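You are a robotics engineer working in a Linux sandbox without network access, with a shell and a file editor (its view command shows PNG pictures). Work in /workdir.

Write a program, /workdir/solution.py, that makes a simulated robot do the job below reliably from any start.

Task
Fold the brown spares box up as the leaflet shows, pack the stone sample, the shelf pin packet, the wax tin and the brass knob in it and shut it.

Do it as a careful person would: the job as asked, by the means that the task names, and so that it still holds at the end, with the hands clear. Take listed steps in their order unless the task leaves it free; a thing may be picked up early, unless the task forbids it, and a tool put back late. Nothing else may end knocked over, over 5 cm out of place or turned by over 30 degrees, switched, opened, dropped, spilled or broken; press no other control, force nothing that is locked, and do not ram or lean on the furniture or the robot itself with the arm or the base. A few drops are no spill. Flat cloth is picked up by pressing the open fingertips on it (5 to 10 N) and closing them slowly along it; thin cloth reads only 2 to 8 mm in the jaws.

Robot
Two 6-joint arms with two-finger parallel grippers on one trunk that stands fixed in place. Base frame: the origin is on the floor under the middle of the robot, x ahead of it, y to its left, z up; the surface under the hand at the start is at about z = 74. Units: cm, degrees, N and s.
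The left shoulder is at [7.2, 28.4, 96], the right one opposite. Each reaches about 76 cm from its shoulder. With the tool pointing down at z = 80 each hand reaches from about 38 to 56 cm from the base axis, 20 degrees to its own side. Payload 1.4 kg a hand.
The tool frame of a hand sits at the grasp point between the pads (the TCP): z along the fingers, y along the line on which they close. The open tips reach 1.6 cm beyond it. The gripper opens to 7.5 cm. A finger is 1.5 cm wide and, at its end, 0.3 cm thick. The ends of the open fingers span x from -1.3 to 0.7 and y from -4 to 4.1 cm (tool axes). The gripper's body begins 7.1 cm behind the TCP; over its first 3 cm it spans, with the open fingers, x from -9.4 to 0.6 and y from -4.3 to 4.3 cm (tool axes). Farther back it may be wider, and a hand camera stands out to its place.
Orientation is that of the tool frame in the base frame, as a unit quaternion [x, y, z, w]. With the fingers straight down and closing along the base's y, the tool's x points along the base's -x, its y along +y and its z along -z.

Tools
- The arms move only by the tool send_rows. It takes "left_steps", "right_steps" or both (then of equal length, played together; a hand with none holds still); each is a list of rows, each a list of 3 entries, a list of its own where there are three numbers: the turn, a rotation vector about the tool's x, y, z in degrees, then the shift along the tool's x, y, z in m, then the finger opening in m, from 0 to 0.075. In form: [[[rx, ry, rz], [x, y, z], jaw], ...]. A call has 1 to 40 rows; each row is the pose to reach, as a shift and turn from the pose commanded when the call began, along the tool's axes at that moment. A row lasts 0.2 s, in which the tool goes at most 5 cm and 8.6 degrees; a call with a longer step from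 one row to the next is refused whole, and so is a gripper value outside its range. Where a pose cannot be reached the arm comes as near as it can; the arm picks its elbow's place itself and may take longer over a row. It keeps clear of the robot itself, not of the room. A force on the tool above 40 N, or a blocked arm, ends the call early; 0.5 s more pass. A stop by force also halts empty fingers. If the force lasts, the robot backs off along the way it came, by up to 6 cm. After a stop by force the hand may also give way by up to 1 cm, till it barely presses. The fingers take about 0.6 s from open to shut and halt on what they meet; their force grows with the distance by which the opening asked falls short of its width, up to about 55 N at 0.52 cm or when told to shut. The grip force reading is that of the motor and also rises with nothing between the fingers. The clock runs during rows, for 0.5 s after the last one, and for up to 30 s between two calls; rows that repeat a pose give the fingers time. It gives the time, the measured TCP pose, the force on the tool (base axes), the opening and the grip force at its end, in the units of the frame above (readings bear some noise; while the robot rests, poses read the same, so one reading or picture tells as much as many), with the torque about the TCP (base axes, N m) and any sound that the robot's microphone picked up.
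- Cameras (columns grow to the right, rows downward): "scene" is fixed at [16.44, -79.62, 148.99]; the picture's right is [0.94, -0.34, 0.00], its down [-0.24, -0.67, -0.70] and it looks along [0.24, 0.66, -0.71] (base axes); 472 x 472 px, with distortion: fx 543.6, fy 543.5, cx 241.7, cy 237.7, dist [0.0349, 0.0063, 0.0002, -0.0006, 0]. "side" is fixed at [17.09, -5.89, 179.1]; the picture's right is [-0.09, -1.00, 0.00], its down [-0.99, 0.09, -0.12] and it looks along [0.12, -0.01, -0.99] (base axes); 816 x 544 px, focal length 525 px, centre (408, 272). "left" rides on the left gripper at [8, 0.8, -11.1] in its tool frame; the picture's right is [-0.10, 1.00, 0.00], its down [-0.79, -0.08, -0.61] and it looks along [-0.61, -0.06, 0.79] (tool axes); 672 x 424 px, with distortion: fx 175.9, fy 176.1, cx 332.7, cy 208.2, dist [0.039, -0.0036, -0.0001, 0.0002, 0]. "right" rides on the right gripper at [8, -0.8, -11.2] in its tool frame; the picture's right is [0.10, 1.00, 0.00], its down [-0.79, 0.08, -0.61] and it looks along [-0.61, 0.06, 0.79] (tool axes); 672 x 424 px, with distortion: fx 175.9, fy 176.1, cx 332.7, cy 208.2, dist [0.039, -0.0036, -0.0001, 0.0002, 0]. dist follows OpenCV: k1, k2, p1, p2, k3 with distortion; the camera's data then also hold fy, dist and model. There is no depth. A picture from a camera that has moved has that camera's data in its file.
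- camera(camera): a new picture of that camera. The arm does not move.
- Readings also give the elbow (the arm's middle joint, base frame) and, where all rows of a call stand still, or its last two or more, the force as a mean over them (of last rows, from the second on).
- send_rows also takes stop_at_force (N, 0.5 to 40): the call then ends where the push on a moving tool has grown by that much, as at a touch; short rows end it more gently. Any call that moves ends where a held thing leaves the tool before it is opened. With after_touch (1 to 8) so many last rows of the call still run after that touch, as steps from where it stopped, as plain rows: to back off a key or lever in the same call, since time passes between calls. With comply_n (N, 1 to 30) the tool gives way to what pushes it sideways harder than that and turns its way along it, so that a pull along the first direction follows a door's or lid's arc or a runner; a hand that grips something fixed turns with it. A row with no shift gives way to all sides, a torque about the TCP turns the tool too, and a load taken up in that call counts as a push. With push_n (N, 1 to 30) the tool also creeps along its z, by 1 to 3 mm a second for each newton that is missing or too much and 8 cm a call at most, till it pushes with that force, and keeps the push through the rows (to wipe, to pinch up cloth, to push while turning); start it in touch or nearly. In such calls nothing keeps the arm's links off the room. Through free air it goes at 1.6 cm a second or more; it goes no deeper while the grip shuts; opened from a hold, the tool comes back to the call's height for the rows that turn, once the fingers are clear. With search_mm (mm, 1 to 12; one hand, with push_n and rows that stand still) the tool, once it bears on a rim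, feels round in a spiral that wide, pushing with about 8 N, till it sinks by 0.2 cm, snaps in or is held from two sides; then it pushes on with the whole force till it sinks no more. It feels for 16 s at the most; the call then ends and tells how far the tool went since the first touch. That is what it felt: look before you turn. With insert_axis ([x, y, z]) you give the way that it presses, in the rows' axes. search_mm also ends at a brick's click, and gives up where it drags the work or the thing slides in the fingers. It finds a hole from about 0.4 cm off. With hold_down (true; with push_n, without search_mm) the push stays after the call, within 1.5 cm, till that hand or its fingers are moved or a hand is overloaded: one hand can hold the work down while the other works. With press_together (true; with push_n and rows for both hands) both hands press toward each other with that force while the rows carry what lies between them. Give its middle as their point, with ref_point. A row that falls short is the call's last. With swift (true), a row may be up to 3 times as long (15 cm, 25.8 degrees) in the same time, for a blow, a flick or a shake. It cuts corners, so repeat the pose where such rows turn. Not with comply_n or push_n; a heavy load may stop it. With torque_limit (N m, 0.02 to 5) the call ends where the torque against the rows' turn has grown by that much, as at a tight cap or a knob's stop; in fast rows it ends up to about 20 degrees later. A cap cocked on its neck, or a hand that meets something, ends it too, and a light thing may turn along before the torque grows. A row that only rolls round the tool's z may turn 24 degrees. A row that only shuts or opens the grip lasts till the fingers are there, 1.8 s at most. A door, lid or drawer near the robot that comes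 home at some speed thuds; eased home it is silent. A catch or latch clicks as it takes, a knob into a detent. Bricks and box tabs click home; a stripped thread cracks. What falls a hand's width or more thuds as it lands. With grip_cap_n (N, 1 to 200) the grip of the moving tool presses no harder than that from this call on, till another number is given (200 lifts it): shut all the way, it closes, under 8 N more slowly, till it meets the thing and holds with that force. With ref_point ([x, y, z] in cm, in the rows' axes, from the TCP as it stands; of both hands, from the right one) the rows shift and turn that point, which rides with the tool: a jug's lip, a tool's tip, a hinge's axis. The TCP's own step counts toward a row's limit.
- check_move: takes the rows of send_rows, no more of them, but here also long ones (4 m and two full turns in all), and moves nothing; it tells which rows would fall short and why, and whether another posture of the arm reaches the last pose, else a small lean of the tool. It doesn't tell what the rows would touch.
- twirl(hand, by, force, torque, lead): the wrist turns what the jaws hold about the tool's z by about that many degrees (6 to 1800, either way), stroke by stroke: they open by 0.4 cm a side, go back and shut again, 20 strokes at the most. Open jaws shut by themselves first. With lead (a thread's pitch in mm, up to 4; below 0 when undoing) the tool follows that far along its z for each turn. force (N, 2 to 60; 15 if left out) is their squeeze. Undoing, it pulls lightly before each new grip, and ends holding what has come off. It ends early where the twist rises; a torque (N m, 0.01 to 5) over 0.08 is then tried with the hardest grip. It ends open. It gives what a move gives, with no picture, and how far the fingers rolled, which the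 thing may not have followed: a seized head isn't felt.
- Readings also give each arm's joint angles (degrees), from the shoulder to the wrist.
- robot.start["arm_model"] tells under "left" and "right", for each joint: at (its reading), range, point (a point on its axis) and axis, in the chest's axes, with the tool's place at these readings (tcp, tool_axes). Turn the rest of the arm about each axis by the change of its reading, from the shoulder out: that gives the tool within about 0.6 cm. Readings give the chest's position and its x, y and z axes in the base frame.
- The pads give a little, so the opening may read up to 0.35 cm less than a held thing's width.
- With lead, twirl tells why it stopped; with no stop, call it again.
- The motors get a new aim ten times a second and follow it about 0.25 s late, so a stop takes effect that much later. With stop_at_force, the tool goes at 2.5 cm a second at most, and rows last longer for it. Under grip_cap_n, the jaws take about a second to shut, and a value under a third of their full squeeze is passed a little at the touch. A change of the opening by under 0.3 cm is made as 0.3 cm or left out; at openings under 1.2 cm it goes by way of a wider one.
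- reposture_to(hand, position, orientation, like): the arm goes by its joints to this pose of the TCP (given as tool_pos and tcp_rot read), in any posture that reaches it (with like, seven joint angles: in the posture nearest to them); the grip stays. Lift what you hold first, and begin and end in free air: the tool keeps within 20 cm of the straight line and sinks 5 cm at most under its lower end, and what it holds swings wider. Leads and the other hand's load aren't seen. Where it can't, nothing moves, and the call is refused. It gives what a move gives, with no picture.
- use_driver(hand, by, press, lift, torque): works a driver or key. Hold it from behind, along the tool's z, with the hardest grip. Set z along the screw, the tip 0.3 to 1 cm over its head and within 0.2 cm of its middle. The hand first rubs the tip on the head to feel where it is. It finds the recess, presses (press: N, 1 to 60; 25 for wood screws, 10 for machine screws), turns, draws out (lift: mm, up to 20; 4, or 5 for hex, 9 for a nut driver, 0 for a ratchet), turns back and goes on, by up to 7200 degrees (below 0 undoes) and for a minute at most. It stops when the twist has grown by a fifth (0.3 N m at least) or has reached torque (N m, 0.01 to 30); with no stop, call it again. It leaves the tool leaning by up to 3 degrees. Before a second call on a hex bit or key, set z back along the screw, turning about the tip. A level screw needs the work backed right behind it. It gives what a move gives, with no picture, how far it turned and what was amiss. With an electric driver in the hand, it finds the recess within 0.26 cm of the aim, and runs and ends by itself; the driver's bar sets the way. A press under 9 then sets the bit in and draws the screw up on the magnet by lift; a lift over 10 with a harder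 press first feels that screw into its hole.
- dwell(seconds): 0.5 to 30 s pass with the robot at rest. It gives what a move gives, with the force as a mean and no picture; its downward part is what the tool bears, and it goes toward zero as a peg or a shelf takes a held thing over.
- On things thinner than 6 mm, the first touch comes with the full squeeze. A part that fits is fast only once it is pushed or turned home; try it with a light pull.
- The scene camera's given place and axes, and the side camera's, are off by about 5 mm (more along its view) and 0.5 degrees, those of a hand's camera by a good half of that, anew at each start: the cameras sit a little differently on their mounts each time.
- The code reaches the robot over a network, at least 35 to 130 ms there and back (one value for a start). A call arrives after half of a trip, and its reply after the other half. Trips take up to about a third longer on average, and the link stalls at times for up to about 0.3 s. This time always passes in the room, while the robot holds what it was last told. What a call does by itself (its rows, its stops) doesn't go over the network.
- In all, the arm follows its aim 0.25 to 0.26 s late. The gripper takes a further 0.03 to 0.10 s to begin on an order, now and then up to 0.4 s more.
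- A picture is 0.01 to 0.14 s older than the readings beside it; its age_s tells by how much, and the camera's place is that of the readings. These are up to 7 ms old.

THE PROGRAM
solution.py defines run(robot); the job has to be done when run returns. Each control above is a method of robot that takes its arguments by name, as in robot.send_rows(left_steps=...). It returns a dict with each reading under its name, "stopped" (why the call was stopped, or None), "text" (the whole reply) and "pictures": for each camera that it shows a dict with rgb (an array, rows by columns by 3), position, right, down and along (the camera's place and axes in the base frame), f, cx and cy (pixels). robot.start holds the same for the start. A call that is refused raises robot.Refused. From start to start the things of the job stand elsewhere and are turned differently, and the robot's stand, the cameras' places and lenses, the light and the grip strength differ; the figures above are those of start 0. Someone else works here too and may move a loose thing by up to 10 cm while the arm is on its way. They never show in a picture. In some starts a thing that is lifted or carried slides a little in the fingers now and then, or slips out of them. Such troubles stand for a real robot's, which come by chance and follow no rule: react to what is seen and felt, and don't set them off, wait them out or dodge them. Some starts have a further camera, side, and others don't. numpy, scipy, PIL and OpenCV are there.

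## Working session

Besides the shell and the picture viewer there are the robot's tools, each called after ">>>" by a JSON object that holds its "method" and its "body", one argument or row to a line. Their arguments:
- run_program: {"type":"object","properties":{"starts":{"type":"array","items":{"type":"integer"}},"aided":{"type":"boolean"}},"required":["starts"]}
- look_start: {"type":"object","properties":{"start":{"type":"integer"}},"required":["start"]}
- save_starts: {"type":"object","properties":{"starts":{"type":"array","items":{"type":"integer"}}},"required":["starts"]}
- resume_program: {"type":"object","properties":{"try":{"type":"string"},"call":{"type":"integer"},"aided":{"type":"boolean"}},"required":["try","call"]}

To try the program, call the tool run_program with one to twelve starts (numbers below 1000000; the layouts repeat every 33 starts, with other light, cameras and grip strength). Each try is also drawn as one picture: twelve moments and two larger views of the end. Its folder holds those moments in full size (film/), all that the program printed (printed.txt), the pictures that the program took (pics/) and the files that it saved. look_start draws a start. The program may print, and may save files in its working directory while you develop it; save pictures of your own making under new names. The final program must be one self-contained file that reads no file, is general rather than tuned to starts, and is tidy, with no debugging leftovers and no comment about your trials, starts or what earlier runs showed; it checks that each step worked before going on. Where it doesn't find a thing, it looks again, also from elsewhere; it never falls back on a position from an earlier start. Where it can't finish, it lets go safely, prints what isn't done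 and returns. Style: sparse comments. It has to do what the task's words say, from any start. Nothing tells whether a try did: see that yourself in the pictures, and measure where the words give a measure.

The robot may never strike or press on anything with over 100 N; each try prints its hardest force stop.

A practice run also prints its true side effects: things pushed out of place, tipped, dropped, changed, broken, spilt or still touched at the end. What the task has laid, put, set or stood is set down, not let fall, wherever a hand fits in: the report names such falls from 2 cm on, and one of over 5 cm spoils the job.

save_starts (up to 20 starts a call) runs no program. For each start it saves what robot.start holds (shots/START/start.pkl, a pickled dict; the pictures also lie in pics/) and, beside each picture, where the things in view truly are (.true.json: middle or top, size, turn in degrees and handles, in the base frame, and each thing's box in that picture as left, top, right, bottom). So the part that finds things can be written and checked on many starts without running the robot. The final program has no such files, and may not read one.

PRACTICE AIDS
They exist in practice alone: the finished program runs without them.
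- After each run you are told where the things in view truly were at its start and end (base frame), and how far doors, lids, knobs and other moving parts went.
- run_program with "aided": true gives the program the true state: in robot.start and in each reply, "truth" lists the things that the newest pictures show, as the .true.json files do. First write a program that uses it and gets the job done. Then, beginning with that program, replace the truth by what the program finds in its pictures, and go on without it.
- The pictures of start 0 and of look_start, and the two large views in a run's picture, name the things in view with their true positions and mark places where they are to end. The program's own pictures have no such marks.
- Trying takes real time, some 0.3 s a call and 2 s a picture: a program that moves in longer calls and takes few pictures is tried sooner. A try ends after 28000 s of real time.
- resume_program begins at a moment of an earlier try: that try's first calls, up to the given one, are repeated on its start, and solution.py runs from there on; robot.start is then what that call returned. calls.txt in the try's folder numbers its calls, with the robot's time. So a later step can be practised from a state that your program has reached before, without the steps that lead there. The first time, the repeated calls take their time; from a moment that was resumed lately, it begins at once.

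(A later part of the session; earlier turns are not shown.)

```bash
cd /workdir; cp -r src dev/src_089; cp dev/job.py dev/job_089.py; cp dev/job.py solution.py; python3 -m pyflakes solution.py 2>&1 | head; awk 'length>120' solution.py | wc -l; grep -n "#" solution.py | grep -v "# -----" ; sed -n 250,360p src/h_lid.py
```

```text
python3.13: No module named pyflakes
0
225:# Balls (x, y, z, radius) round the gripper, in the frame of the fingertips.
271:        # joint offsets (6), camera shift and turn (6), shoulder shift and yaw (4)
640:# size: width (in the jaws), length, height; pinch: height of the fingertips, least and most opening, force in N;
641:# slot: the X of its row in the box, and the turn of the hand there
1416:# the range of angles to search, the angle that a fold should leave, and the least that will do

def square_up(cell, always):
    """Draws the open box by its front wall to where both hands reach all round it."""
    x, y, _, _, _, yaw = difference(SHUT_PLACE, cell.box)
    if (always or abs(x) > 1.4 or abs(y) > 1.8 or abs(yaw) > 3.6) and cell.angles['back'] < 60:
        hand = 'left' if yaw < 0 else 'right'
        take_front(cell, hand)
        slide_to(cell, hand, SHUT_PLACE)
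        let_go(cell, hand)
        look_at_lid(cell)


def on_lid(hand, back, lid, spot, gap=0.45):
    """The shut fingertips on the outside of the lid."""
    p = apply(frames({'back': back, 'lid': lid})['lid'], (spot, SIDE[hand] * 4.5, -gap))
    return at(lean(hand, 52, -10, 90) if spot < 15 else lean(hand, 45, -8, 90), p, 0)


def push_lid(cell, hand, *way):
    cell.move(hand, *way, speed=0.8, hold=1)
    if norm(cell.arms[hand].miss()) > 1.5:
        raise Trouble('the lid jams')


def tuck_flap(cell, hand, depth):
    """Guides the flap's edge in behind the front wall while the other hand pushes the half-shut lid down."""
    pusher = OTHER[hand]

    def tuck(x, z, pitch=30, y=-2):
        return astride(hand, x, z, 0, 0, pitch, y, 50)

    spot = np.clip(apply(inv(frames(cell.angles)['lid']), cell.tip(pusher))[0], 17.5, 24)
    push_lid(cell, pusher, on_lid(pusher, 90, 60, spot))
    cell.settle(pusher)
    x, _, z = apply(frames({**cell.angles, 'lid': 60})['flap'], (29.85, 0, 0))
    cell.move(hand, tuck(x - 1.5, 11, 20, 13), tuck(x - 1.5, z - 1.6, 20, 8), tuck(x - 1.3, z - 1.6, 25))
    for stop in (x, z - 1.6), ((x + depth) / 2, z / 2 + 2.3), (depth, 6.6):
        cell.arms[hand].trim(0.7, 1.2)
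        cell.move(hand, tuck(*stop), speed=0.6)
    cell.settle(hand, 0.7, 1.2)
    cell.move_both({pusher: [on_lid(pusher, 90, a, spot) for a in (72, 77)],
                    hand: [tuck(depth, 6.6), tuck(depth - 0.2, 6.5)]}, speed=0.4, hold=1)
    cell.settle(pusher, 0.7, 1)
    cell.relax(hand)
    cell.move(hand, tuck(-7.8, 7.2), tuck(-8, 12, 15, 14))
    push_lid(cell, pusher, on_lid(pusher, 90, 84, spot))
    return spot


def half_shut(cell, hand):
    """The other hand brings the back wall up ahead of the lid, or the wings would land on the back ears."""
    helper = OTHER[hand]

    def beside(back, lid):
        return shift(0, SIDE[helper] * 10, 2) @ on_lid(helper, back, lid, 13.2, 1.6)[0], 0

    push_lid(cell, hand, on_lid(hand, 55, 50, 20.3))
    travel(cell, {helper: beside(55, 50)})
    cell.move(helper, on_lid(helper, 55, 50, 13.2, 1.6), speed=1.5, hold=1)
    cell.settle(helper, 0.7, 1)
    way = (62, 42), (74, 36), (86, 40), (90, 48), (90, 59)
    cell.move_both({h: [on_lid(h, *stop, spot) for stop in way] for h, spot in ((hand, 20.3), (helper, 13.2))},
                   speed=0.5, hold=1)
    cell.relax(helper)
    cell.move(helper, on_lid(helper, 90, 59, 13.2, 1.6), beside(90, 59))


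def bring_lid_down(cell, hand):
    """Pushes the lid over till it is half shut, has the flap tucked in, and presses the lid home."""
    half_shut(cell, hand)
    start = cell.box
    for depth in -5.25, -4.95, -4.7:
        cell.angles.update(back=90, lid=60)
        look(cell, {'lid': Crease(30, 80)}, [AT_FLAP], [OTHER[hand]])
        if (apart(start, cell.box) > (2, 7)).any():
            raise Trouble('the box slides away under the push')
        try:
            spot = tuck_flap(cell, OTHER[hand], depth)
            push_lid(cell, hand, on_lid(hand, 90, 95, spot))
            cell.wait(5)
            cell.relax(hand)
            return cell.move(hand, on_lid(hand, 90, 90, spot, 10))
        except Trouble as trouble:
            print(trouble)
            cell.relax(hand)
            cell.move(hand, on_lid(hand, 90, 59, 20), speed=0.8, hold=1)
    raise Trouble('the flap does not go in')


def shut_lid(cell, attempt, hand):
    """One hand comes in behind the lid and shuts it; if it can't, it lets the lid back gently."""
    def behind(y):
        x, _, z = apply(frames(cell.angles)['lid'], (25.35, 0, 0))
        return at(lean(hand, 45, 12, 90), (x + 2.4, SIDE[hand] * y, z - 1.6), 0)

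    square_up(cell, attempt > 0)
    travel(cell, {hand: behind(16), OTHER[hand]: astride(OTHER[hand], -8, 12, 0, 0, 15, 18, 50)})
    cell.move(hand, behind(5.5), speed=2)
    try:
        bring_lid_down(cell, hand)
    except Trouble:
        cell.move(hand, *[on_lid(hand, back, 42, 20) for back in (85, 65, 45, 30)], speed=1)
        raise
    cell.wait(3)


def shut(cell):
    look_at_lid(cell)
    creases = {'back': Crease(20, 95, 88, 80), 'lid': Crease(10, 100, 93, 86), 'flap': Crease(0, 110, 87)}
    fold_till(cell, creases, shut_lid, 'left', stops=[FROM_AFAR, AT_LID, AT_WING])
```

>>> {"method": "run_program", "body": {
  "starts": [125]
}}

```text
start 125: the program ran to its end; ended at 1047 s after 542 calls; force stops 0; side effects: none; picture: runs/089_start125/film.png
truly, at the start (base frame, cm): brown spares box middle [41.5, -5.5, 74.1], turned -79.0 degrees; stone sample middle [40.3, 16.8, 74.9], turned 161.0 degrees; brown spares box inside top [41.7, -5.5, 74.2], turned -79.0 degrees; shelf pin packet middle [56.4, 29.8, 74.9], turned -107.0 degrees; wax tin middle [63.5, -22.2, 74.9], turned 173.0 degrees; brass knob middle [38.3, -34.8, 75.0], turned -73.0 degrees; brown spares box left front ear middle [29.7, 5.2, 74.1], turned to -0.0 degrees (shut 90.0, open 0.0); brown spares box left side middle [39.2, 7.0, 74.1], turned to 0.0 degrees (shut 90.0, open 0.0); brown spares box left back ear middle [48.5, 8.7, 74.1], turned to 0.0 degrees (shut 90.0, open 0.0); brown spares box front wall middle [32.1, -7.3, 74.1], turned to -0.0 degrees (shut 90.0, open 0.0); brown spares box wall top middle [29.4, -7.8, 74.1], turned to -0.0 degrees (shut 90.0, open 0.0); brown spares box inner wall middle [26.6, -8.3, 74.1], turned to -0.0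 degrees (shut 90.0, open 0.0); brown spares box back wall middle [51.0, -3.7, 74.1], turned to -0.0 degrees (shut 90.0, open 0.0); brown spares box left lid wing middle [58.2, 9.6, 74.1], turned to 0.0 degrees (shut 90.0, open 0.0); brown spares box lid middle [60.0, -2.0, 74.1], turned to 0.0 degrees (shut 90.0, open 0.0); brown spares box right front ear middle [34.4, -19.8, 74.1], turned to -0.0 degrees (shut 90.0, open 0.0)
truly, at the end (base frame, cm): brown spares box middle [38.7, -0.1, 74.1], turned -91.0 degrees; stone sample middle [41.1, 4.1, 75.1], turned -179.0 degrees; brown spares box inside top [38.8, -0.1, 74.2], turned -91.0 degrees; shelf pin packet middle [35.8, 5.3, 75.1], turned -92.0 degrees; wax tin middle [40.9, -4.8, 75.1], turned 5.0 degrees; brass knob middle [36.0, -5.4, 75.2], turned -72.0 degrees; brown spares box left side middle [38.9, 10.1, 76.7], turned to 89.4 degrees (shut 90.0, open 0.0); brown spares box right side middle [38.4, -10.2, 76.7], turned to 89.4 degrees (shut 90.0, open 0.0); brown spares box right lid wing middle [38.5, -9.7, 77.0], turned to 93.9 degrees (shut 90.0, open 0.0); brown spares box left lid wing middle [39.0, 9.5, 77.0], turned to 94.9 degrees (shut 90.0, open 0.0); brown spares box left front ear middle [32.1, 7.3, 76.7], turned to 89.6 degrees (shut 90.0, open 0.0); brown spares box right front ear middle [31.8, -7.1, 76.7], turned to 89.6 degrees (shut 90.0, open 0.0); brown spares box right back ear middle [45.2, -7.6, 76.7], turned to 89.6 degrees (shut 90.0, open 0.0); brown spares box left back ear middle [45.6, 7.1, 76.7], turned to 89.6 degrees (shut 90.0, open 0.0); brown spares box wall top middle [31.9, 0.1, 79.3], turned to 89.4 degrees (shut 90.0, open 0.0); brown spares box lid middle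 [39.0, -0.1, 79.0], turned to 92.7 degrees (shut 90.0, open 0.0)
truly, parts that move: brown spares box left front ear turns from 90 (shut) to 0 (open) degrees: -0 at the start, -27.7 to 145.9 on the way, 89.6 at the end; brown spares box left side turns from 90 (shut) to 0 (open) degrees: 0 at the start, 0 to 150 on the way, 89.4 at the end; brown spares box left back ear turns from 90 (shut) to 0 (open) degrees: 0 at the start, -27.7 to 146.4 on the way, 89.6 at the end; brown spares box front wall turns from 90 (shut) to 0 (open) degrees: -0 at the start, -0 to 90.6 on the way, 89.5 at the end; brown spares box wall top turns from 90 (shut) to 0 (open) degrees: -0 at the start, -0 to 135.9 on the way, 89.4 at the end; brown spares box inner wall turns from 90 (shut) to 0 (open) degrees: -0 at the start, -0 to 104.2 on the way, 89.8 at the end; brown spares box back wall turns from 90 (shut) to 0 (open) degrees: -0 at the start, -2.1 to 90.5 on the way, 90 at the end; brown spares box left lid wing turns from 90 (shut) to 0 (open) degrees: 0 at the start, -1.1 to 163.2 on the way, 94.9 at the end
clear the table round it: the shelf pin packet slipped out of the fingers
pack the wax tin: the wax tin slipped out of the fingers
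pack the brass knob: the brass knob slipped out of the fingers
The box is folded, packed and shut.
```

```bash
cd /workdir; cmp solution.py dev/job_089.py && echo same; ls runs | tail -3
```

```text
same
087_start99
088_start92
089_start125
```

View /workdir/runs/089_start125/film.png

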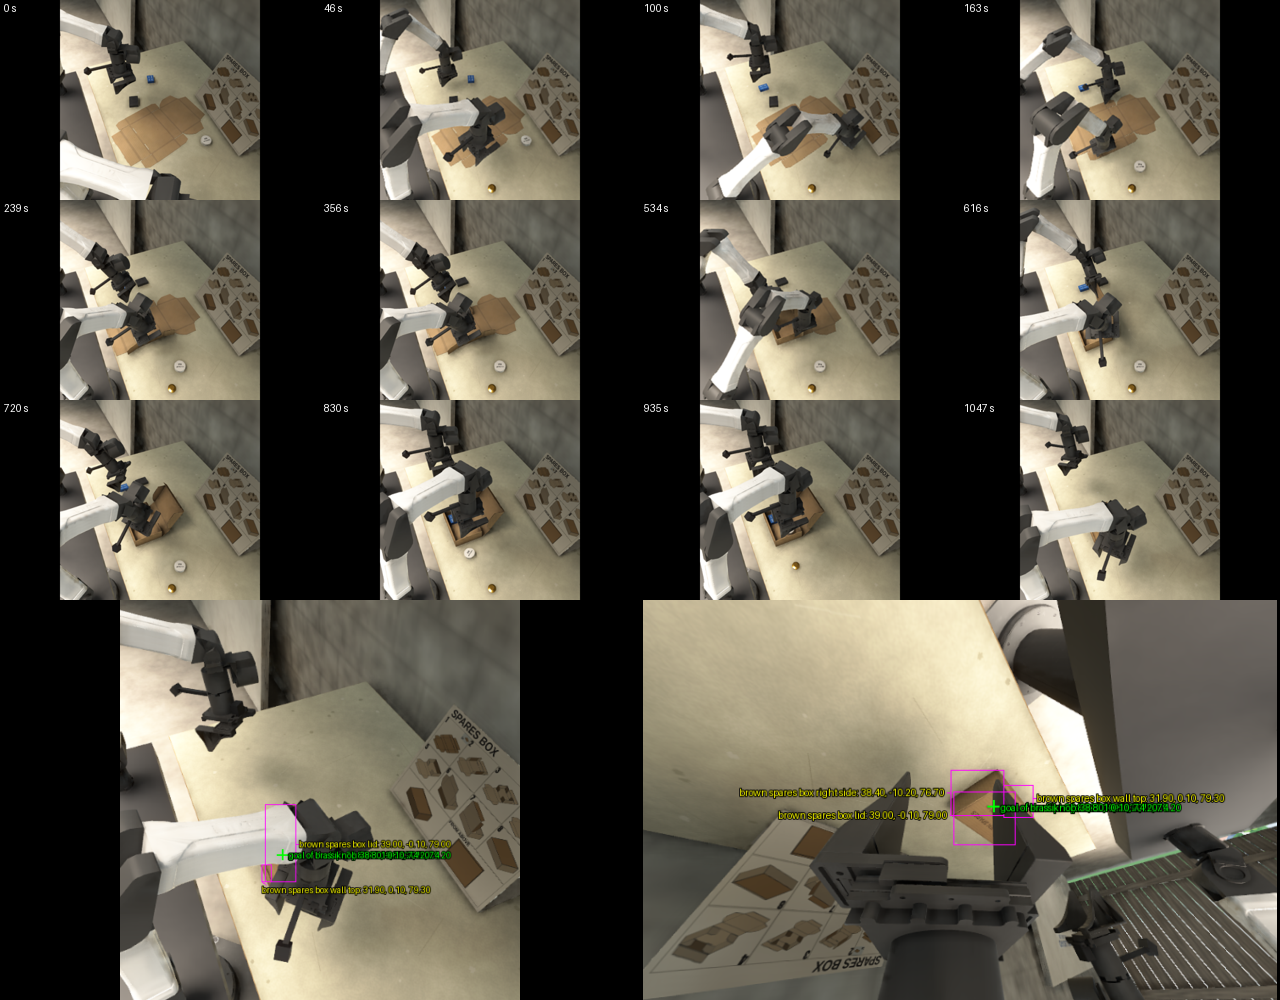

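>>> {"method": "run_program", "body": {
  "starts": [102,103,104,105,106,107,108,109,110,111,112]
}}

```text
start 102: the program ran to its end; ended at 883 s after 453 calls; force stops 0; side effects: none; picture: runs/090_start102/film.png
truly, at the start (base frame, cm): brown spares box middle [38.6, 6.3, 74.1], turned -104.0 degrees; stone sample middle [30.1, 42.1, 74.9], turned -121.0 degrees; brown spares box inside top [38.8, 6.3, 74.2], turned -104.0 degrees; shelf pin packet middle [40.6, 33.7, 74.9], turned -18.0 degrees; wax tin middle [29.2, -24.7, 74.9], turned 9.0 degrees; brass knob middle [40.8, -20.0, 75.0], turned -154.0 degrees; brown spares box left front ear middle [32.4, 20.9, 74.1], turned to -0.0 degrees (shut 90.0, open 0.0); brown spares box left side middle [41.7, 18.6, 74.1], turned to 0.0 degrees (shut 90.0, open 0.0); brown spares box right front ear middle [26.2, -3.7, 74.1], turned to -0.0 degrees (shut 90.0, open 0.0); brown spares box front wall middle [29.4, 8.6, 74.1], turned to -0.0 degrees (shut 90.0, open 0.0); brown spares box wall top middle [26.6, 9.3, 74.1], turned to -0.0 degrees (shut 90.0, open 0.0); brown spares box right side middle [35.5, -6.0, 74.1], turned to 0.0 degrees (shut 90.0, open 0.0); brown spares box inner wall middle [23.9, 10.0, 74.1], turned to -0.0 degrees (shut 90.0, open 0.0); brown spares box left back ear middle [50.9, 16.3, 74.1], turned to 0.0 degrees (shut 90.0, open 0.0); brown spares box right back ear middle [44.8, -8.3, 74.1], turned to 0.0 degrees (shut 90.0, open 0.0); brown spares box back wall middle [47.9, 4.0, 74.1], turned to -0.0 degrees (shut 90.0, open 0.0)
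truly, at the end (base frame, cm): brown spares box middle [40.2, -0.4, 74.1], turned -91.0 degrees; stone sample middle [42.9, 3.8, 75.1], turned 177.0 degrees; wax tin middle [42.4, -5.4, 75.1], turned 82.0 degrees; brass knob middle [37.3, -5.7, 75.2], turned -168.0 degrees; brown spares box right side middle [40.0, -10.5, 76.7], turned to 89.4 degrees (shut 90.0, open 0.0); brown spares box right lid wing middle [40.1, -10.0, 77.0], turned to 96.3 degrees (shut 90.0, open 0.0); brown spares box left side middle [40.4, 9.7, 76.7], turned to 89.4 degrees (shut 90.0, open 0.0); brown spares box left lid wing middle [40.5, 9.2, 77.0], turned to 93.9 degrees (shut 90.0, open 0.0); brown spares box left front ear middle [33.6, 6.9, 76.7], turned to 89.6 degrees (shut 90.0, open 0.0); brown spares box right front ear middle [33.4, -7.5, 76.7], turned to 89.6 degrees (shut 90.0, open 0.0); brown spares box right back ear middle [46.8, -7.9, 76.7], turned to 89.6 degrees (shut 90.0, open 0.0); brown spares box left back ear middle [47.1, 6.8, 76.7], turned to 89.6 degrees (shut 90.0, open 0.0); brown spares box wall top middle [33.5, -0.3, 79.3], turned to 88.9 degrees (shut 90.0, open 0.0); brown spares box lid middle [40.6, -0.4, 79.0], turned to 92.7 degrees (shut 90.0, open 0.0); brown spares box inner wall middle [33.8, -0.3, 76.7], turned to 90.3 degrees (shut 90.0, open 0.0); brown spares box front wall middle [33.3, -0.3, 76.7], turned to 89.5 degrees (shut 90.0, open 0.0)
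truly, parts that move: brown spares box left front ear turns from 90 (shut) to 0 (open) degrees: -0 at the start, -27.7 to 145.7 on the way, 89.6 at the end; brown spares box left side turns from 90 (shut) to 0 (open) degrees: 0 at the start, 0 to 149.8 on the way, 89.4 at the end; brown spares box right front ear turns from 90 (shut) to 0 (open) degrees: -0 at the start, -27.7 to 145.9 on the way, 89.6 at the end; brown spares box front wall turns from 90 (shut) to 0 (open) degrees: -0 at the start, -0 to 90.2 on the way, 89.5 at the end; brown spares box wall top turns from 90 (shut) to 0 (open) degrees: -0 at the start, -0 to 134.7 on the way, 88.9 at the end; brown spares box right side turns from 90 (shut) to 0 (open) degrees: 0 at the start, 0 to 150 on the way, 89.4 at the end; brown spares box inner wall turns from 90 (shut) to 0 (open) degrees: -0 at the start, -0 to 101.6 on the way, 90.3 at the end; brown spares box left back ear turns from 90 (shut) to 0 (open) degrees: 0 at the start, -27.7 to 146.7 on the way, 89.6 at the end
The box is folded, packed and shut.

start 103: the program ran to its end; ended at 862 s after 450 calls; force stops 0; side effects: none; picture: runs/090_start103/film.png
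truly, at the start (base frame, cm): brown spares box middle [33.0, 7.3, 74.1], turned -67.0 degrees; stone sample middle [30.3, 27.3, 75.0], turned 63.0 degrees; brown spares box inside top [33.1, 7.3, 74.2], turned -67.0 degrees; shelf pin packet middle [44.7, 37.8, 74.9], turned 6.0 degrees; wax tin middle [35.5, -35.4, 74.9], turned 36.0 degrees; brass knob middle [48.1, -23.5, 75.0], turned 126.0 degrees; brown spares box right front ear middle [29.2, -8.2, 74.1], turned to -0.0 degrees (shut 90.0, open 0.0); brown spares box left back ear middle [36.7, 22.7, 74.1], turned to 0.0 degrees (shut 90.0, open 0.0); brown spares box left side middle [27.9, 19.0, 74.1], turned to -0.0 degrees (shut 90.0, open 0.0); brown spares box right side middle [38.0, -4.4, 74.1], turned to 0.0 degrees (shut 90.0, open 0.0); brown spares box back wall middle [41.8, 11.1, 74.1], turned to 0.0 degrees (shut 90.0, open 0.0); brown spares box front wall middle [24.2, 3.5, 74.1], turned to -0.0 degrees (shut 90.0, open 0.0); brown spares box left lid wing middle [45.9, 25.7, 74.1], turned to 0.0 degrees (shut 90.0, open 0.0); brown spares box wall top middle [21.6, 2.4, 74.1], turned to -0.0 degrees (shut 90.0, open 0.0); brown spares box inner wall middle [19.0, 1.2, 74.1], turned to -0.0 degrees (shut 90.0, open 0.0); brown spares box left front ear middle [19.1, 15.1, 74.1], turned to 0.0 degrees (shut 90.0, open 0.0)
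truly, at the end (base frame, cm): brown spares box middle [38.3, -1.0, 74.1], turned -92.0 degrees; stone sample middle [40.7, 3.0, 75.1], turned -3.0 degrees; wax tin middle [40.1, -6.7, 75.1], turned 140.0 degrees; brass knob middle [35.0, -6.6, 75.2], turned 115.0 degrees; brown spares box left side middle [38.6, 9.1, 76.7], turned to 89.4 degrees (shut 90.0, open 0.0); brown spares box right side middle [37.9, -11.1, 76.7], turned to 89.4 degrees (shut 90.0, open 0.0); brown spares box left lid wing middle [38.7, 8.5, 77.0], turned to 96.2 degrees (shut 90.0, open 0.0); brown spares box right lid wing middle [38.0, -10.5, 77.0], turned to 96.9 degrees (shut 90.0, open 0.0); brown spares box left front ear middle [31.8, 6.5, 76.7], turned to 89.6 degrees (shut 90.0, open 0.0); brown spares box right front ear middle [31.2, -7.9, 76.7], turned to 89.6 degrees (shut 90.0, open 0.0); brown spares box left back ear middle [45.3, 6.1, 76.7], turned to 89.6 degrees (shut 90.0, open 0.0); brown spares box wall top middle [31.5, -0.7, 79.3], turned to 89.2 degrees (shut 90.0, open 0.0); brown spares box lid middle [38.6, -1.0, 79.0], turned to 92.7 degrees (shut 90.0, open 0.0); brown spares box inner wall middle [31.8, -0.8, 76.7], turned to 90.0 degrees (shut 90.0, open 0.0); brown spares box front wall middle [31.3, -0.7, 76.7], turned to 89.5 degrees (shut 90.0, open 0.0); brown spares box lid flap middle [32.0, -0.8, 76.5], turned to 87.5 degrees (shut 90.0, open 0.0)
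truly, parts that move: brown spares box right front ear turns from 90 (shut) to 0 (open) degrees: -0 at the start, -27.7 to 145.3 on the way, 89.6 at the end; brown spares box left back ear turns from 90 (shut) to 0 (open) degrees: 0 at the start, -27.7 to 146.5 on the way, 89.6 at the end; brown spares box left side turns from 90 (shut) to 0 (open) degrees: -0 at the start, -0 to 149.8 on the way, 89.4 at the end; brown spares box right side turns from 90 (shut) to 0 (open) degrees: 0 at the start, 0 to 149.6 on the way, 89.4 at the end; brown spares box back wall turns from 90 (shut) to 0 (open) degrees: 0 at the start, -2.1 to 90.5 on the way, 90 at the end; brown spares box front wall turns from 90 (shut) to 0 (open) degrees: -0 at the start, -0.1 to 90.4 on the way, 89.5 at the end; brown spares box left lid wing turns from 90 (shut) to 0 (open) degrees: 0 at the start, 0 to 165.3 on the way, 96.2 at the end; brown spares box wall top turns from 90 (shut) to 0 (open) degrees: -0 at the start, -0 to 135.7 on the way, 89.2 at the end
The box is folded, packed and shut.

start 104: the program ran to its end; ended at 921 s after 456 calls; force stops 0; side effects: none; picture: runs/090_start104/film.png
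truly, at the start (base frame, cm): brown spares box middle [37.8, 10.6, 74.1], turned -90.0 degrees; stone sample middle [64.6, 30.1, 74.9], turned -8.0 degrees; brown spares box inside top [37.9, 10.6, 74.2], turned -90.0 degrees; shelf pin packet middle [37.6, 34.4, 74.9], turned 95.0 degrees; wax tin middle [63.8, -10.4, 74.9], turned -78.0 degrees; brass knob middle [40.5, -21.9, 75.0], turned 108.0 degrees; brown spares box left side middle [37.9, 23.3, 74.1], turned to 0.0 degrees (shut 90.0, open 0.0); brown spares box left front ear middle [28.2, 23.4, 74.1], turned to -0.0 degrees (shut 90.0, open 0.0); brown spares box right front ear middle [28.0, -2.0, 74.1], turned to -0.0 degrees (shut 90.0, open 0.0); brown spares box right side middle [37.7, -2.1, 74.1], turned to 0.0 degrees (shut 90.0, open 0.0); brown spares box front wall middle [28.2, 10.7, 74.1], turned to -0.0 degrees (shut 90.0, open 0.0); brown spares box wall top middle [25.4, 10.7, 74.1], turned to -0.0 degrees (shut 90.0, open 0.0); brown spares box left back ear middle [47.4, 23.2, 74.1], turned to 0.0 degrees (shut 90.0, open 0.0); brown spares box inner wall middle [22.6, 10.7, 74.1], turned to -0.0 degrees (shut 90.0, open 0.0); brown spares box right back ear middle [47.2, -2.1, 74.1], turned to 0.0 degrees (shut 90.0, open 0.0); brown spares box back wall middle [47.3, 10.5, 74.1], turned to -0.0 degrees (shut 90.0, open 0.0)
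truly, at the end (base frame, cm): brown spares box middle [39.2, -0.2, 74.1], turned -90.0 degrees; stone sample middle [41.5, 3.6, 75.1], turned -1.0 degrees; wax tin middle [41.6, -4.9, 75.1], turned -3.0 degrees; brass knob middle [36.1, -5.7, 75.2], turned 93.0 degrees; brown spares box right side middle [39.2, -10.4, 76.7], turned to 89.4 degrees (shut 90.0, open 0.0); brown spares box left side middle [39.2, 9.9, 76.7], turned to 89.4 degrees (shut 90.0, open 0.0); brown spares box right lid wing middle [39.3, -9.8, 77.0], turned to 96.5 degrees (shut 90.0, open 0.0); brown spares box left lid wing middle [39.3, 9.3, 77.0], turned to 95.9 degrees (shut 90.0, open 0.0); brown spares box right front ear middle [32.4, -7.4, 76.7], turned to 89.6 degrees (shut 90.0, open 0.0); brown spares box left front ear middle [32.5, 7.0, 76.7], turned to 89.6 degrees (shut 90.0, open 0.0); brown spares box left back ear middle [46.0, 7.1, 76.7], turned to 89.6 degrees (shut 90.0, open 0.0); brown spares box wall top middle [32.4, -0.2, 79.3], turned to 82.4 degrees (shut 90.0, open 0.0); brown spares box lid middle [39.6, -0.2, 79.0], turned to 92.7 degrees (shut 90.0, open 0.0); brown spares box inner wall middle [32.7, -0.2, 76.8], turned to 96.8 degrees (shut 90.0, open 0.0); brown spares box front wall middle [32.2, -0.2, 76.7], turned to 89.5 degrees (shut 90.0, open 0.0); brown spares box lid flap middle [33.0, -0.2, 76.5], turned to 87.5 degrees (shut 90.0, open 0.0)
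truly, parts that move: brown spares box left side turns from 90 (shut) to 0 (open) degrees: 0 at the start, 0 to 148.9 on the way, 89.4 at the end; brown spares box left front ear turns from 90 (shut) to 0 (open) degrees: -0 at the start, -27.5 to 145.7 on the way, 89.6 at the end; brown spares box right front ear turns from 90 (shut) to 0 (open) degrees: -0 at the start, -27.7 to 145.9 on the way, 89.6 at the end; brown spares box right side turns from 90 (shut) to 0 (open) degrees: 0 at the start, 0 to 150.1 on the way, 89.4 at the end; brown spares box front wall turns from 90 (shut) to 0 (open) degrees: -0 at the start, -0.1 to 90.5 on the way, 89.5 at the end; brown spares box wall top turns from 90 (shut) to 0 (open) degrees: -0 at the start, -0 to 136.5 on the way, 82.4 at the end; brown spares box left back ear turns from 90 (shut) to 0 (open) degrees: 0 at the start, -27.4 to 138.5 on the way, 89.6 at the end; brown spares box inner wall turns from 90 (shut) to 0 (open) degrees: -0 at the start, -0 to 105.1 on the way, 96.8 at the end
The box is folded, packed and shut.

start 105: the program ran to its end; ended at 838 s after 452 calls; force stops 0; side effects: none; picture: runs/090_start105/film.png
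truly, at the start (base frame, cm): brown spares box middle [38.3, -0.8, 74.1], turned -67.0 degrees; stone sample middle [47.8, 38.8, 74.9], turned -99.0 degrees; brown spares box inside top [38.4, -0.7, 74.2], turned -67.0 degrees; shelf pin packet middle [35.5, 32.7, 74.9], turned -169.0 degrees; wax tin middle [30.5, -34.5, 74.9], turned 157.0 degrees; brass knob middle [46.1, -21.8, 75.0], turned 137.0 degrees; brown spares box left back ear middle [42.1, 14.6, 74.1], turned to 0.0 degrees (shut 90.0, open 0.0); brown spares box left side middle [33.3, 10.9, 74.1], turned to 0.0 degrees (shut 90.0, open 0.0); brown spares box right front ear middle [34.3, -16.2, 74.1], turned to -0.0 degrees (shut 90.0, open 0.0); brown spares box front wall middle [29.5, -4.5, 74.1], turned to -0.0 degrees (shut 90.0, open 0.0); brown spares box wall top middle [26.8, -5.6, 74.1], turned to -0.0 degrees (shut 90.0, open 0.0); brown spares box left front ear middle [24.5, 7.2, 74.1], turned to -0.0 degrees (shut 90.0, open 0.0); brown spares box left lid wing middle [51.3, 17.5, 74.1], turned to 0.0 degrees (shut 90.0, open 0.0); brown spares box inner wall middle [24.3, -6.7, 74.1], turned to -0.0 degrees (shut 90.0, open 0.0); brown spares box right side middle [43.2, -12.5, 74.1], turned to 0.0 degrees (shut 90.0, open 0.0); brown spares box back wall middle [47.1, 3.0, 74.1], turned to -0.0 degrees (shut 90.0, open 0.0)
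truly, at the end (base frame, cm): brown spares box middle [39.3, -0.6, 74.1], turned -91.0 degrees; stone sample middle [41.7, 3.5, 75.1], turned 179.0 degrees; brown spares box inside top [39.4, -0.6, 74.2], turned -91.0 degrees; shelf pin packet middle [36.8, 4.4, 75.1], turned -92.0 degrees; wax tin middle [41.5, -5.4, 75.1], turned -99.0 degrees; brass knob middle [36.5, -5.8, 75.2], turned 118.0 degrees; brown spares box right side middle [39.1, -10.8, 76.7], turned to 89.4 degrees (shut 90.0, open 0.0); brown spares box right lid wing middle [39.2, -10.1, 77.0], turned to 96.5 degrees (shut 90.0, open 0.0); brown spares box left side middle [39.5, 9.5, 76.7], turned to 89.4 degrees (shut 90.0, open 0.0); brown spares box left lid wing middle [39.5, 8.9, 77.0], turned to 96.3 degrees (shut 90.0, open 0.0); brown spares box right front ear middle [32.4, -7.7, 76.7], turned to 89.6 degrees (shut 90.0, open 0.0); brown spares box left front ear middle [32.7, 6.7, 76.7], turned to 89.6 degrees (shut 90.0, open 0.0); brown spares box right back ear middle [45.9, -8.1, 76.7], turned to 89.6 degrees (shut 90.0, open 0.0); brown spares box left back ear middle [46.1, 6.6, 76.7], turned to 89.6 degrees (shut 90.0, open 0.0); brown spares box wall top middle [32.5, -0.5, 79.3], turned to 89.5 degrees (shut 90.0, open 0.0); brown spares box lid middle [39.6, -0.6, 79.0], turned to 92.7 degrees (shut 90.0, open 0.0)
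truly, parts that move: brown spares box left back ear turns from 90 (shut) to 0 (open) degrees: 0 at the start, -26.4 to 146.3 on the way, 89.6 at the end; brown spares box left side turns from 90 (shut) to 0 (open) degrees: 0 at the start, 0 to 148.6 on the way, 89.4 at the end; brown spares box right front ear turns from 90 (shut) to 0 (open) degrees: -0 at the start, -28.1 to 146 on the way, 89.6 at the end; brown spares box front wall turns from 90 (shut) to 0 (open) degrees: -0 at the start, -0 to 90.6 on the way, 89.5 at the end; brown spares box wall top turns from 90 (shut) to 0 (open) degrees: -0 at the start, -0 to 136.1 on the way, 89.5 at the end; brown spares box left front ear turns from 90 (shut) to 0 (open) degrees: -0 at the start, -26.4 to 146.2 on the way, 89.6 at the end; brown spares box left lid wing turns from 90 (shut) to 0 (open) degrees: 0 at the start, 0 to 165.9 on the way, 96.3 at the end; brown spares box inner wall turns from 90 (shut) to 0 (open) degrees: -0 at the start, -0 to 104.6 on the way, 89.7 at the end
pack the brass knob: the brass knob slipped out of the fingers
The box is folded, packed and shut.

start 106: the program ran to its end; ended at 916 s after 479 calls; force stops 0; side effects: none; picture: runs/090_start106/film.png
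truly, at the start (base frame, cm): brown spares box middle [40.8, -5.8, 74.1], turned -84.0 degrees; stone sample middle [32.2, 16.1, 74.9], turned 168.0 degrees; brown spares box inside top [40.9, -5.8, 74.2], turned -84.0 degrees; shelf pin packet middle [49.6, 25.9, 74.9], turned -170.0 degrees; wax tin middle [62.7, -25.0, 74.9], turned 24.0 degrees; brass knob middle [48.2, -25.6, 75.0], turned 43.0 degrees; brown spares box right front ear middle [32.4, -19.4, 74.1], turned to -0.0 degrees (shut 90.0, open 0.0); brown spares box right side middle [42.0, -18.5, 74.1], turned to 0.0 degrees (shut 90.0, open 0.0); brown spares box front wall middle [31.2, -6.7, 74.1], turned to -0.0 degrees (shut 90.0, open 0.0); brown spares box wall top middle [28.4, -7.0, 74.1], turned to -0.0 degrees (shut 90.0, open 0.0); brown spares box inner wall middle [25.6, -7.3, 74.1], turned to -0.0 degrees (shut 90.0, open 0.0); brown spares box right back ear middle [51.5, -17.5, 74.1], turned to 0.0 degrees (shut 90.0, open 0.0); brown spares box left front ear middle [29.9, 5.9, 74.1], turned to -0.0 degrees (shut 90.0, open 0.0); brown spares box back wall middle [50.3, -4.9, 74.1], turned to -0.0 degrees (shut 90.0, open 0.0); brown spares box left side middle [39.5, 6.8, 74.1], turned to 0.0 degrees (shut 90.0, open 0.0); brown spares box right lid wing middle [60.9, -15.6, 74.1], turned to 0.0 degrees (shut 90.0, open 0.0)
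truly, at the end (base frame, cm): brown spares box middle [38.8, -0.1, 74.1], turned -91.0 degrees; stone sample middle [41.0, 4.1, 75.1], turned 178.0 degrees; brown spares box inside top [38.9, -0.1, 74.2], turned -91.0 degrees; shelf pin packet middle [35.7, 5.2, 75.1], turned -92.0 degrees; wax tin middle [41.0, -5.0, 75.1], turned 115.0 degrees; brass knob middle [36.1, -5.1, 75.2], turned 38.0 degrees; brown spares box right side middle [38.6, -10.2, 76.7], turned to 89.4 degrees (shut 90.0, open 0.0); brown spares box left side middle [39.0, 10.1, 76.7], turned to 89.4 degrees (shut 90.0, open 0.0); brown spares box left lid wing middle [39.1, 9.5, 77.0], turned to 94.3 degrees (shut 90.0, open 0.0); brown spares box right lid wing middle [38.7, -9.6, 77.0], turned to 96.3 degrees (shut 90.0, open 0.0); brown spares box left front ear middle [32.2, 7.3, 76.7], turned to 89.6 degrees (shut 90.0, open 0.0); brown spares box left back ear middle [45.7, 7.1, 76.7], turned to 89.6 degrees (shut 90.0, open 0.0); brown spares box wall top middle [32.1, 0.1, 79.3], turned to 89.8 degrees (shut 90.0, open 0.0); brown spares box lid middle [39.2, -0.1, 79.0], turned to 92.7 degrees (shut 90.0, open 0.0); brown spares box inner wall middle [32.3, 0.1, 76.7], turned to 89.4 degrees (shut 90.0, open 0.0); brown spares box front wall middle [31.8, 0.1, 76.7], turned to 89.5 degrees (shut 90.0, open 0.0)
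truly, parts that move: brown spares box right front ear turns from 90 (shut) to 0 (open) degrees: -0 at the start, -34.6 to 145.5 on the way, 89.6 at the end; brown spares box right side turns from 90 (shut) to 0 (open) degrees: 0 at the start, 0 to 151.6 on the way, 89.4 at the end; brown spares box front wall turns from 90 (shut) to 0 (open) degrees: -0 at the start, -0 to 90.5 on the way, 89.5 at the end; brown spares box wall top turns from 90 (shut) to 0 (open) degrees: -0 at the start, -0 to 137.9 on the way, 89.8 at the end; brown spares box inner wall turns from 90 (shut) to 0 (open) degrees: -0 at the start, -0 to 106.3 on the way, 89.4 at the end; brown spares box right back ear turns from 90 (shut) to 0 (open) degrees: 0 at the start, -34.5 to 143.6 on the way, 89.6 at the end; brown spares box left front ear turns from 90 (shut) to 0 (open) degrees: -0 at the start, -20.1 to 145.7 on the way, 89.6 at the end; brown spares box back wall turns from 90 (shut) to 0 (open) degrees: -0 at the start, -2.1 to 90.5 on the way, 90 at the end
the inner wall jams
The box is folded, packed and shut.

start 107: the program ran to its end; ended at 853 s after 452 calls; force stops 0; side effects: none; picture: runs/090_start107/film.png
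truly, at the start (base frame, cm): brown spares box middle [33.3, 3.6, 74.1], turned -115.0 degrees; stone sample middle [47.3, 35.6, 74.9], turned -44.0 degrees; brown spares box inside top [33.4, 3.6, 74.2], turned -115.0 degrees; shelf pin packet middle [57.5, 18.6, 74.9], turned 176.0 degrees; wax tin middle [49.4, -14.5, 75.1], turned -12.0 degrees; brass knob middle [31.3, -22.6, 75.0], turned -16.0 degrees; brown spares box right side middle [27.9, -7.9, 74.1], turned to 0.0 degrees (shut 90.0, open 0.0); brown spares box right back ear middle [36.6, -11.9, 74.1], turned to 0.0 degrees (shut 90.0, open 0.0); brown spares box back wall middle [42.0, -0.4, 74.1], turned to -0.0 degrees (shut 90.0, open 0.0); brown spares box right front ear middle [19.2, -3.9, 74.1], turned to 0.0 degrees (shut 90.0, open 0.0); brown spares box left front ear middle [29.8, 19.2, 74.1], turned to -0.0 degrees (shut 90.0, open 0.0); brown spares box right lid wing middle [45.7, -15.1, 74.1], turned to 0.0 degrees (shut 90.0, open 0.0); brown spares box left side middle [38.6, 15.2, 74.1], turned to -0.0 degrees (shut 90.0, open 0.0); brown spares box front wall middle [24.6, 7.6, 74.1], turned to -0.0 degrees (shut 90.0, open 0.0); brown spares box wall top middle [22.0, 8.8, 74.1], turned to -0.0 degrees (shut 90.0, open 0.0); brown spares box inner wall middle [19.5, 10.0, 74.1], turned to -0.0 degrees (shut 90.0, open 0.0)
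truly, at the end (base frame, cm): brown spares box middle [39.6, -0.1, 74.1], turned -91.0 degrees; stone sample middle [42.0, 4.2, 75.1], turned 178.0 degrees; shelf pin packet middle [37.1, 5.1, 75.1], turned -93.0 degrees; wax tin middle [41.9, -4.6, 75.1], turned 80.0 degrees; brass knob middle [36.8, -5.4, 75.2], turned -26.0 degrees; brown spares box right side middle [39.4, -10.3, 76.7], turned to 89.4 degrees (shut 90.0, open 0.0); brown spares box right lid wing middle [39.5, -9.7, 77.0], turned to 95.6 degrees (shut 90.0, open 0.0); brown spares box left side middle [39.8, 10.0, 76.7], turned to 89.4 degrees (shut 90.0, open 0.0); brown spares box left lid wing middle [39.9, 9.5, 77.0], turned to 94.5 degrees (shut 90.0, open 0.0); brown spares box right front ear middle [32.7, -7.2, 76.7], turned to 89.6 degrees (shut 90.0, open 0.0); brown spares box left front ear middle [33.0, 7.2, 76.7], turned to 89.6 degrees (shut 90.0, open 0.0); brown spares box left back ear middle [46.5, 7.1, 76.7], turned to 89.6 degrees (shut 90.0, open 0.0); brown spares box wall top middle [32.8, 0.0, 79.3], turned to 90.2 degrees (shut 90.0, open 0.0); brown spares box lid middle [39.9, -0.1, 79.0], turned to 92.7 degrees (shut 90.0, open 0.0); brown spares box inner wall middle [33.1, 0.0, 76.7], turned to 89.0 degrees (shut 90.0, open 0.0); brown spares box front wall middle [32.6, 0.0, 76.7], turned to 89.5 degrees (shut 90.0, open 0.0)
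truly, parts that move: brown spares box right side turns from 90 (shut) to 0 (open) degrees: 0 at the start, 0 to 148.1 on the way, 89.4 at the end; brown spares box right back ear turns from 90 (shut) to 0 (open) degrees: 0 at the start, -25.1 to 146.5 on the way, 89.6 at the end; brown spares box back wall turns from 90 (shut) to 0 (open) degrees: -0 at the start, -2.1 to 90.5 on the way, 90 at the end; brown spares box right front ear turns from 90 (shut) to 0 (open) degrees: 0 at the start, -25.2 to 145.1 on the way, 89.6 at the end; brown spares box left front ear turns from 90 (shut) to 0 (open) degrees: -0 at the start, -26.6 to 145.2 on the way, 89.6 at the end; brown spares box right lid wing turns from 90 (shut) to 0 (open) degrees: 0 at the start, 0 to 164.9 on the way, 95.6 at the end; brown spares box left side turns from 90 (shut) to 0 (open) degrees: -0 at the start, -0 to 148.6 on the way, 89.4 at the end; brown spares box front wall turns from 90 (shut) to 0 (open) degrees: -0 at the start, -0 to 90.5 on the way, 89.5 at the end
The box is folded, packed and shut.

start 108: the program ran to its end; ended at 851 s after 439 calls; force stops 0; side effects: none; picture: runs/090_start108/film.png
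truly, at the start (base frame, cm): brown spares box middle [35.0, 4.2, 74.1], turned -84.0 degrees; stone sample middle [36.4, 33.1, 74.9], turned 116.0 degrees; brown spares box inside top [35.1, 4.2, 74.2], turned -84.0 degrees; shelf pin packet middle [57.3, 35.0, 74.9], turned -136.0 degrees; wax tin middle [51.2, -17.7, 74.9], turned -73.0 degrees; brass knob middle [47.9, -29.1, 75.0], turned 46.0 degrees; brown spares box left side middle [33.6, 16.8, 74.1], turned to 0.0 degrees (shut 90.0, open 0.0); brown spares box left back ear middle [43.1, 17.8, 74.1], turned to 0.0 degrees (shut 90.0, open 0.0); brown spares box left front ear middle [24.0, 15.8, 74.1], turned to -0.0 degrees (shut 90.0, open 0.0); brown spares box left lid wing middle [52.7, 17.9, 74.1], turned to 0.0 degrees (shut 90.0, open 0.0); brown spares box back wall middle [44.5, 5.2, 74.1], turned to -0.0 degrees (shut 90.0, open 0.0); brown spares box front wall middle [25.4, 3.2, 74.1], turned to -0.0 degrees (shut 90.0, open 0.0); brown spares box wall top middle [22.6, 2.9, 74.1], turned to -0.0 degrees (shut 90.0, open 0.0); brown spares box inner wall middle [19.8, 2.6, 74.1], turned to -0.0 degrees (shut 90.0, open 0.0); brown spares box lid middle [53.6, 6.2, 74.1], turned to 0.0 degrees (shut 90.0, open 0.0); brown spares box right side middle [36.3, -8.4, 74.1], turned to 0.0 degrees (shut 90.0, open 0.0)
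truly, at the end (base frame, cm): brown spares box middle [38.0, -0.4, 74.1], turned -91.0 degrees; stone sample middle [40.3, 3.7, 75.1], turned -2.0 degrees; brown spares box inside top [38.1, -0.4, 74.2], turned -91.0 degrees; shelf pin packet middle [35.6, 4.5, 75.1], turned 89.0 degrees; wax tin middle [39.8, -5.6, 75.1], turned -74.0 degrees; brass knob middle [35.1, -5.9, 75.2], turned 43.0 degrees; brown spares box right side middle [37.8, -10.6, 76.7], turned to 89.4 degrees (shut 90.0, open 0.0); brown spares box right lid wing middle [37.9, -10.0, 77.0], turned to 95.5 degrees (shut 90.0, open 0.0); brown spares box left side middle [38.2, 9.7, 76.7], turned to 89.4 degrees (shut 90.0, open 0.0); brown spares box left lid wing middle [38.3, 9.0, 77.0], turned to 97.3 degrees (shut 90.0, open 0.0); brown spares box right front ear middle [31.1, -7.5, 76.7], turned to 89.6 degrees (shut 90.0, open 0.0); brown spares box left front ear middle [31.4, 6.9, 76.7], turned to 89.6 degrees (shut 90.0, open 0.0); brown spares box right back ear middle [44.6, -7.9, 76.7], turned to 89.6 degrees (shut 90.0, open 0.0); brown spares box left back ear middle [44.9, 6.8, 76.7], turned to 89.6 degrees (shut 90.0, open 0.0); brown spares box wall top middle [31.2, -0.3, 79.3], turned to 89.3 degrees (shut 90.0, open 0.0); brown spares box lid middle [38.4, -0.5, 79.0], turned to 92.7 degrees (shut 90.0, open 0.0)
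truly, parts that move: brown spares box left side turns from 90 (shut) to 0 (open) degrees: 0 at the start, 0 to 149.6 on the way, 89.4 at the end; brown spares box left back ear turns from 90 (shut) to 0 (open) degrees: 0 at the start, -27.7 to 146.3 on the way, 89.6 at the end; brown spares box left front ear turns from 90 (shut) to 0 (open) degrees: -0 at the start, -27.7 to 145.9 on the way, 89.6 at the end; brown spares box left lid wing turns from 90 (shut) to 0 (open) degrees: 0 at the start, 0 to 166.7 on the way, 97.3 at the end; brown spares box back wall turns from 90 (shut) to 0 (open) degrees: -0 at the start, -2.1 to 90.5 on the way, 90 at the end; brown spares box front wall turns from 90 (shut) to 0 (open) degrees: -0 at the start, -0 to 90.5 on the way, 89.5 at the end; brown spares box wall top turns from 90 (shut) to 0 (open) degrees: -0 at the start, -0 to 138.4 on the way, 89.3 at the end; brown spares box inner wall turns from 90 (shut) to 0 (open) degrees: -0 at the start, -0 to 105.4 on the way, 89.9 at the end
The box is folded, packed and shut.

start 109: the program ran to its end; ended at 823 s after 437 calls; force stops 0; side effects: none; picture: runs/090_start109/film.png
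truly, at the start (base frame, cm): brown spares box middle [33.6, 3.0, 74.1], turned -101.0 degrees; stone sample middle [27.0, 35.0, 74.9], turned -80.0 degrees; brown spares box inside top [33.7, 2.9, 74.2], turned -101.0 degrees; shelf pin packet middle [49.8, 18.5, 74.9], turned 89.0 degrees; wax tin middle [35.2, -23.2, 74.9], turned 131.0 degrees; brass knob middle [23.8, -21.8, 75.0], turned -98.0 degrees; brown spares box right side middle [31.1, -9.5, 74.1], turned to 0.0 degrees (shut 90.0, open 0.0); brown spares box right back ear middle [40.4, -11.3, 74.1], turned to 0.0 degrees (shut 90.0, open 0.0); brown spares box right front ear middle [21.6, -7.6, 74.1], turned to -0.0 degrees (shut 90.0, open 0.0); brown spares box left front ear middle [26.6, 17.3, 74.1], turned to -0.0 degrees (shut 90.0, open 0.0); brown spares box left side middle [36.1, 15.4, 74.1], turned to 0.0 degrees (shut 90.0, open 0.0); brown spares box back wall middle [43.0, 1.1, 74.1], turned to -0.0 degrees (shut 90.0, open 0.0); brown spares box front wall middle [24.2, 4.9, 74.1], turned to -0.0 degrees (shut 90.0, open 0.0); brown spares box wall top middle [21.4, 5.4, 74.1], turned to -0.0 degrees (shut 90.0, open 0.0); brown spares box right lid wing middle [50.0, -12.3, 74.1], turned to 0.0 degrees (shut 90.0, open 0.0); brown spares box inner wall middle [18.7, 6.0, 74.1], turned to -0.0 degrees (shut 90.0, open 0.0)
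truly, at the end (base frame, cm): brown spares box middle [39.2, -0.5, 74.1], turned -91.0 degrees; stone sample middle [41.6, 3.3, 75.1], turned 179.0 degrees; brown spares box inside top [39.3, -0.6, 74.2], turned -91.0 degrees; shelf pin packet middle [36.5, 4.2, 75.1], turned 88.0 degrees; brass knob middle [36.5, -6.0, 75.2], turned -148.0 degrees; brown spares box right side middle [39.1, -10.7, 76.7], turned to 89.4 degrees (shut 90.0, open 0.0); brown spares box right lid wing middle [39.2, -10.1, 77.0], turned to 96.6 degrees (shut 90.0, open 0.0); brown spares box left side middle [39.4, 9.6, 76.7], turned to 89.4 degrees (shut 90.0, open 0.0); brown spares box left lid wing middle [39.5, 9.0, 77.0], turned to 97.1 degrees (shut 90.0, open 0.0); brown spares box right front ear middle [32.4, -7.6, 76.7], turned to 89.6 degrees (shut 90.0, open 0.0); brown spares box left front ear middle [32.6, 6.8, 76.7], turned to 89.6 degrees (shut 90.0, open 0.0); brown spares box left back ear middle [46.1, 6.7, 76.7], turned to 89.6 degrees (shut 90.0, open 0.0); brown spares box wall top middle [32.5, -0.4, 79.3], turned to 89.9 degrees (shut 90.0, open 0.0); brown spares box lid middle [39.6, -0.6, 79.0], turned to 93.2 degrees (shut 90.0, open 0.0); brown spares box inner wall middle [32.7, -0.4, 76.7], turned to 89.3 degrees (shut 90.0, open 0.0); brown spares box front wall middle [32.2, -0.4, 76.7], turned to 89.5 degrees (shut 90.0, open 0.0)
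truly, parts that move: brown spares box right side turns from 90 (shut) to 0 (open) degrees: 0 at the start, 0 to 147.4 on the way, 89.4 at the end; brown spares box right back ear turns from 90 (shut) to 0 (open) degrees: 0 at the start, -23.2 to 146.6 on the way, 89.6 at the end; brown spares box right front ear turns from 90 (shut) to 0 (open) degrees: -0 at the start, -23.2 to 145.4 on the way, 89.6 at the end; brown spares box left front ear turns from 90 (shut) to 0 (open) degrees: -0 at the start, -25.7 to 145.6 on the way, 89.6 at the end; brown spares box left side turns from 90 (shut) to 0 (open) degrees: 0 at the start, 0 to 148.3 on the way, 89.4 at the end; brown spares box back wall turns from 90 (shut) to 0 (open) degrees: -0 at the start, -2.1 to 90.5 on the way, 89.5 at the end; brown spares box front wall turns from 90 (shut) to 0 (open) degrees: -0 at the start, -0 to 90.5 on the way, 89.5 at the end; brown spares box wall top turns from 90 (shut) to 0 (open) degrees: -0 at the start, -0 to 137.9 on the way, 89.9 at the end
The box is folded, packed and shut.

start 110: the program ran to its end; ended at 858 s after 442 calls; force stops 0; side effects: none; picture: runs/090_start110/film.png
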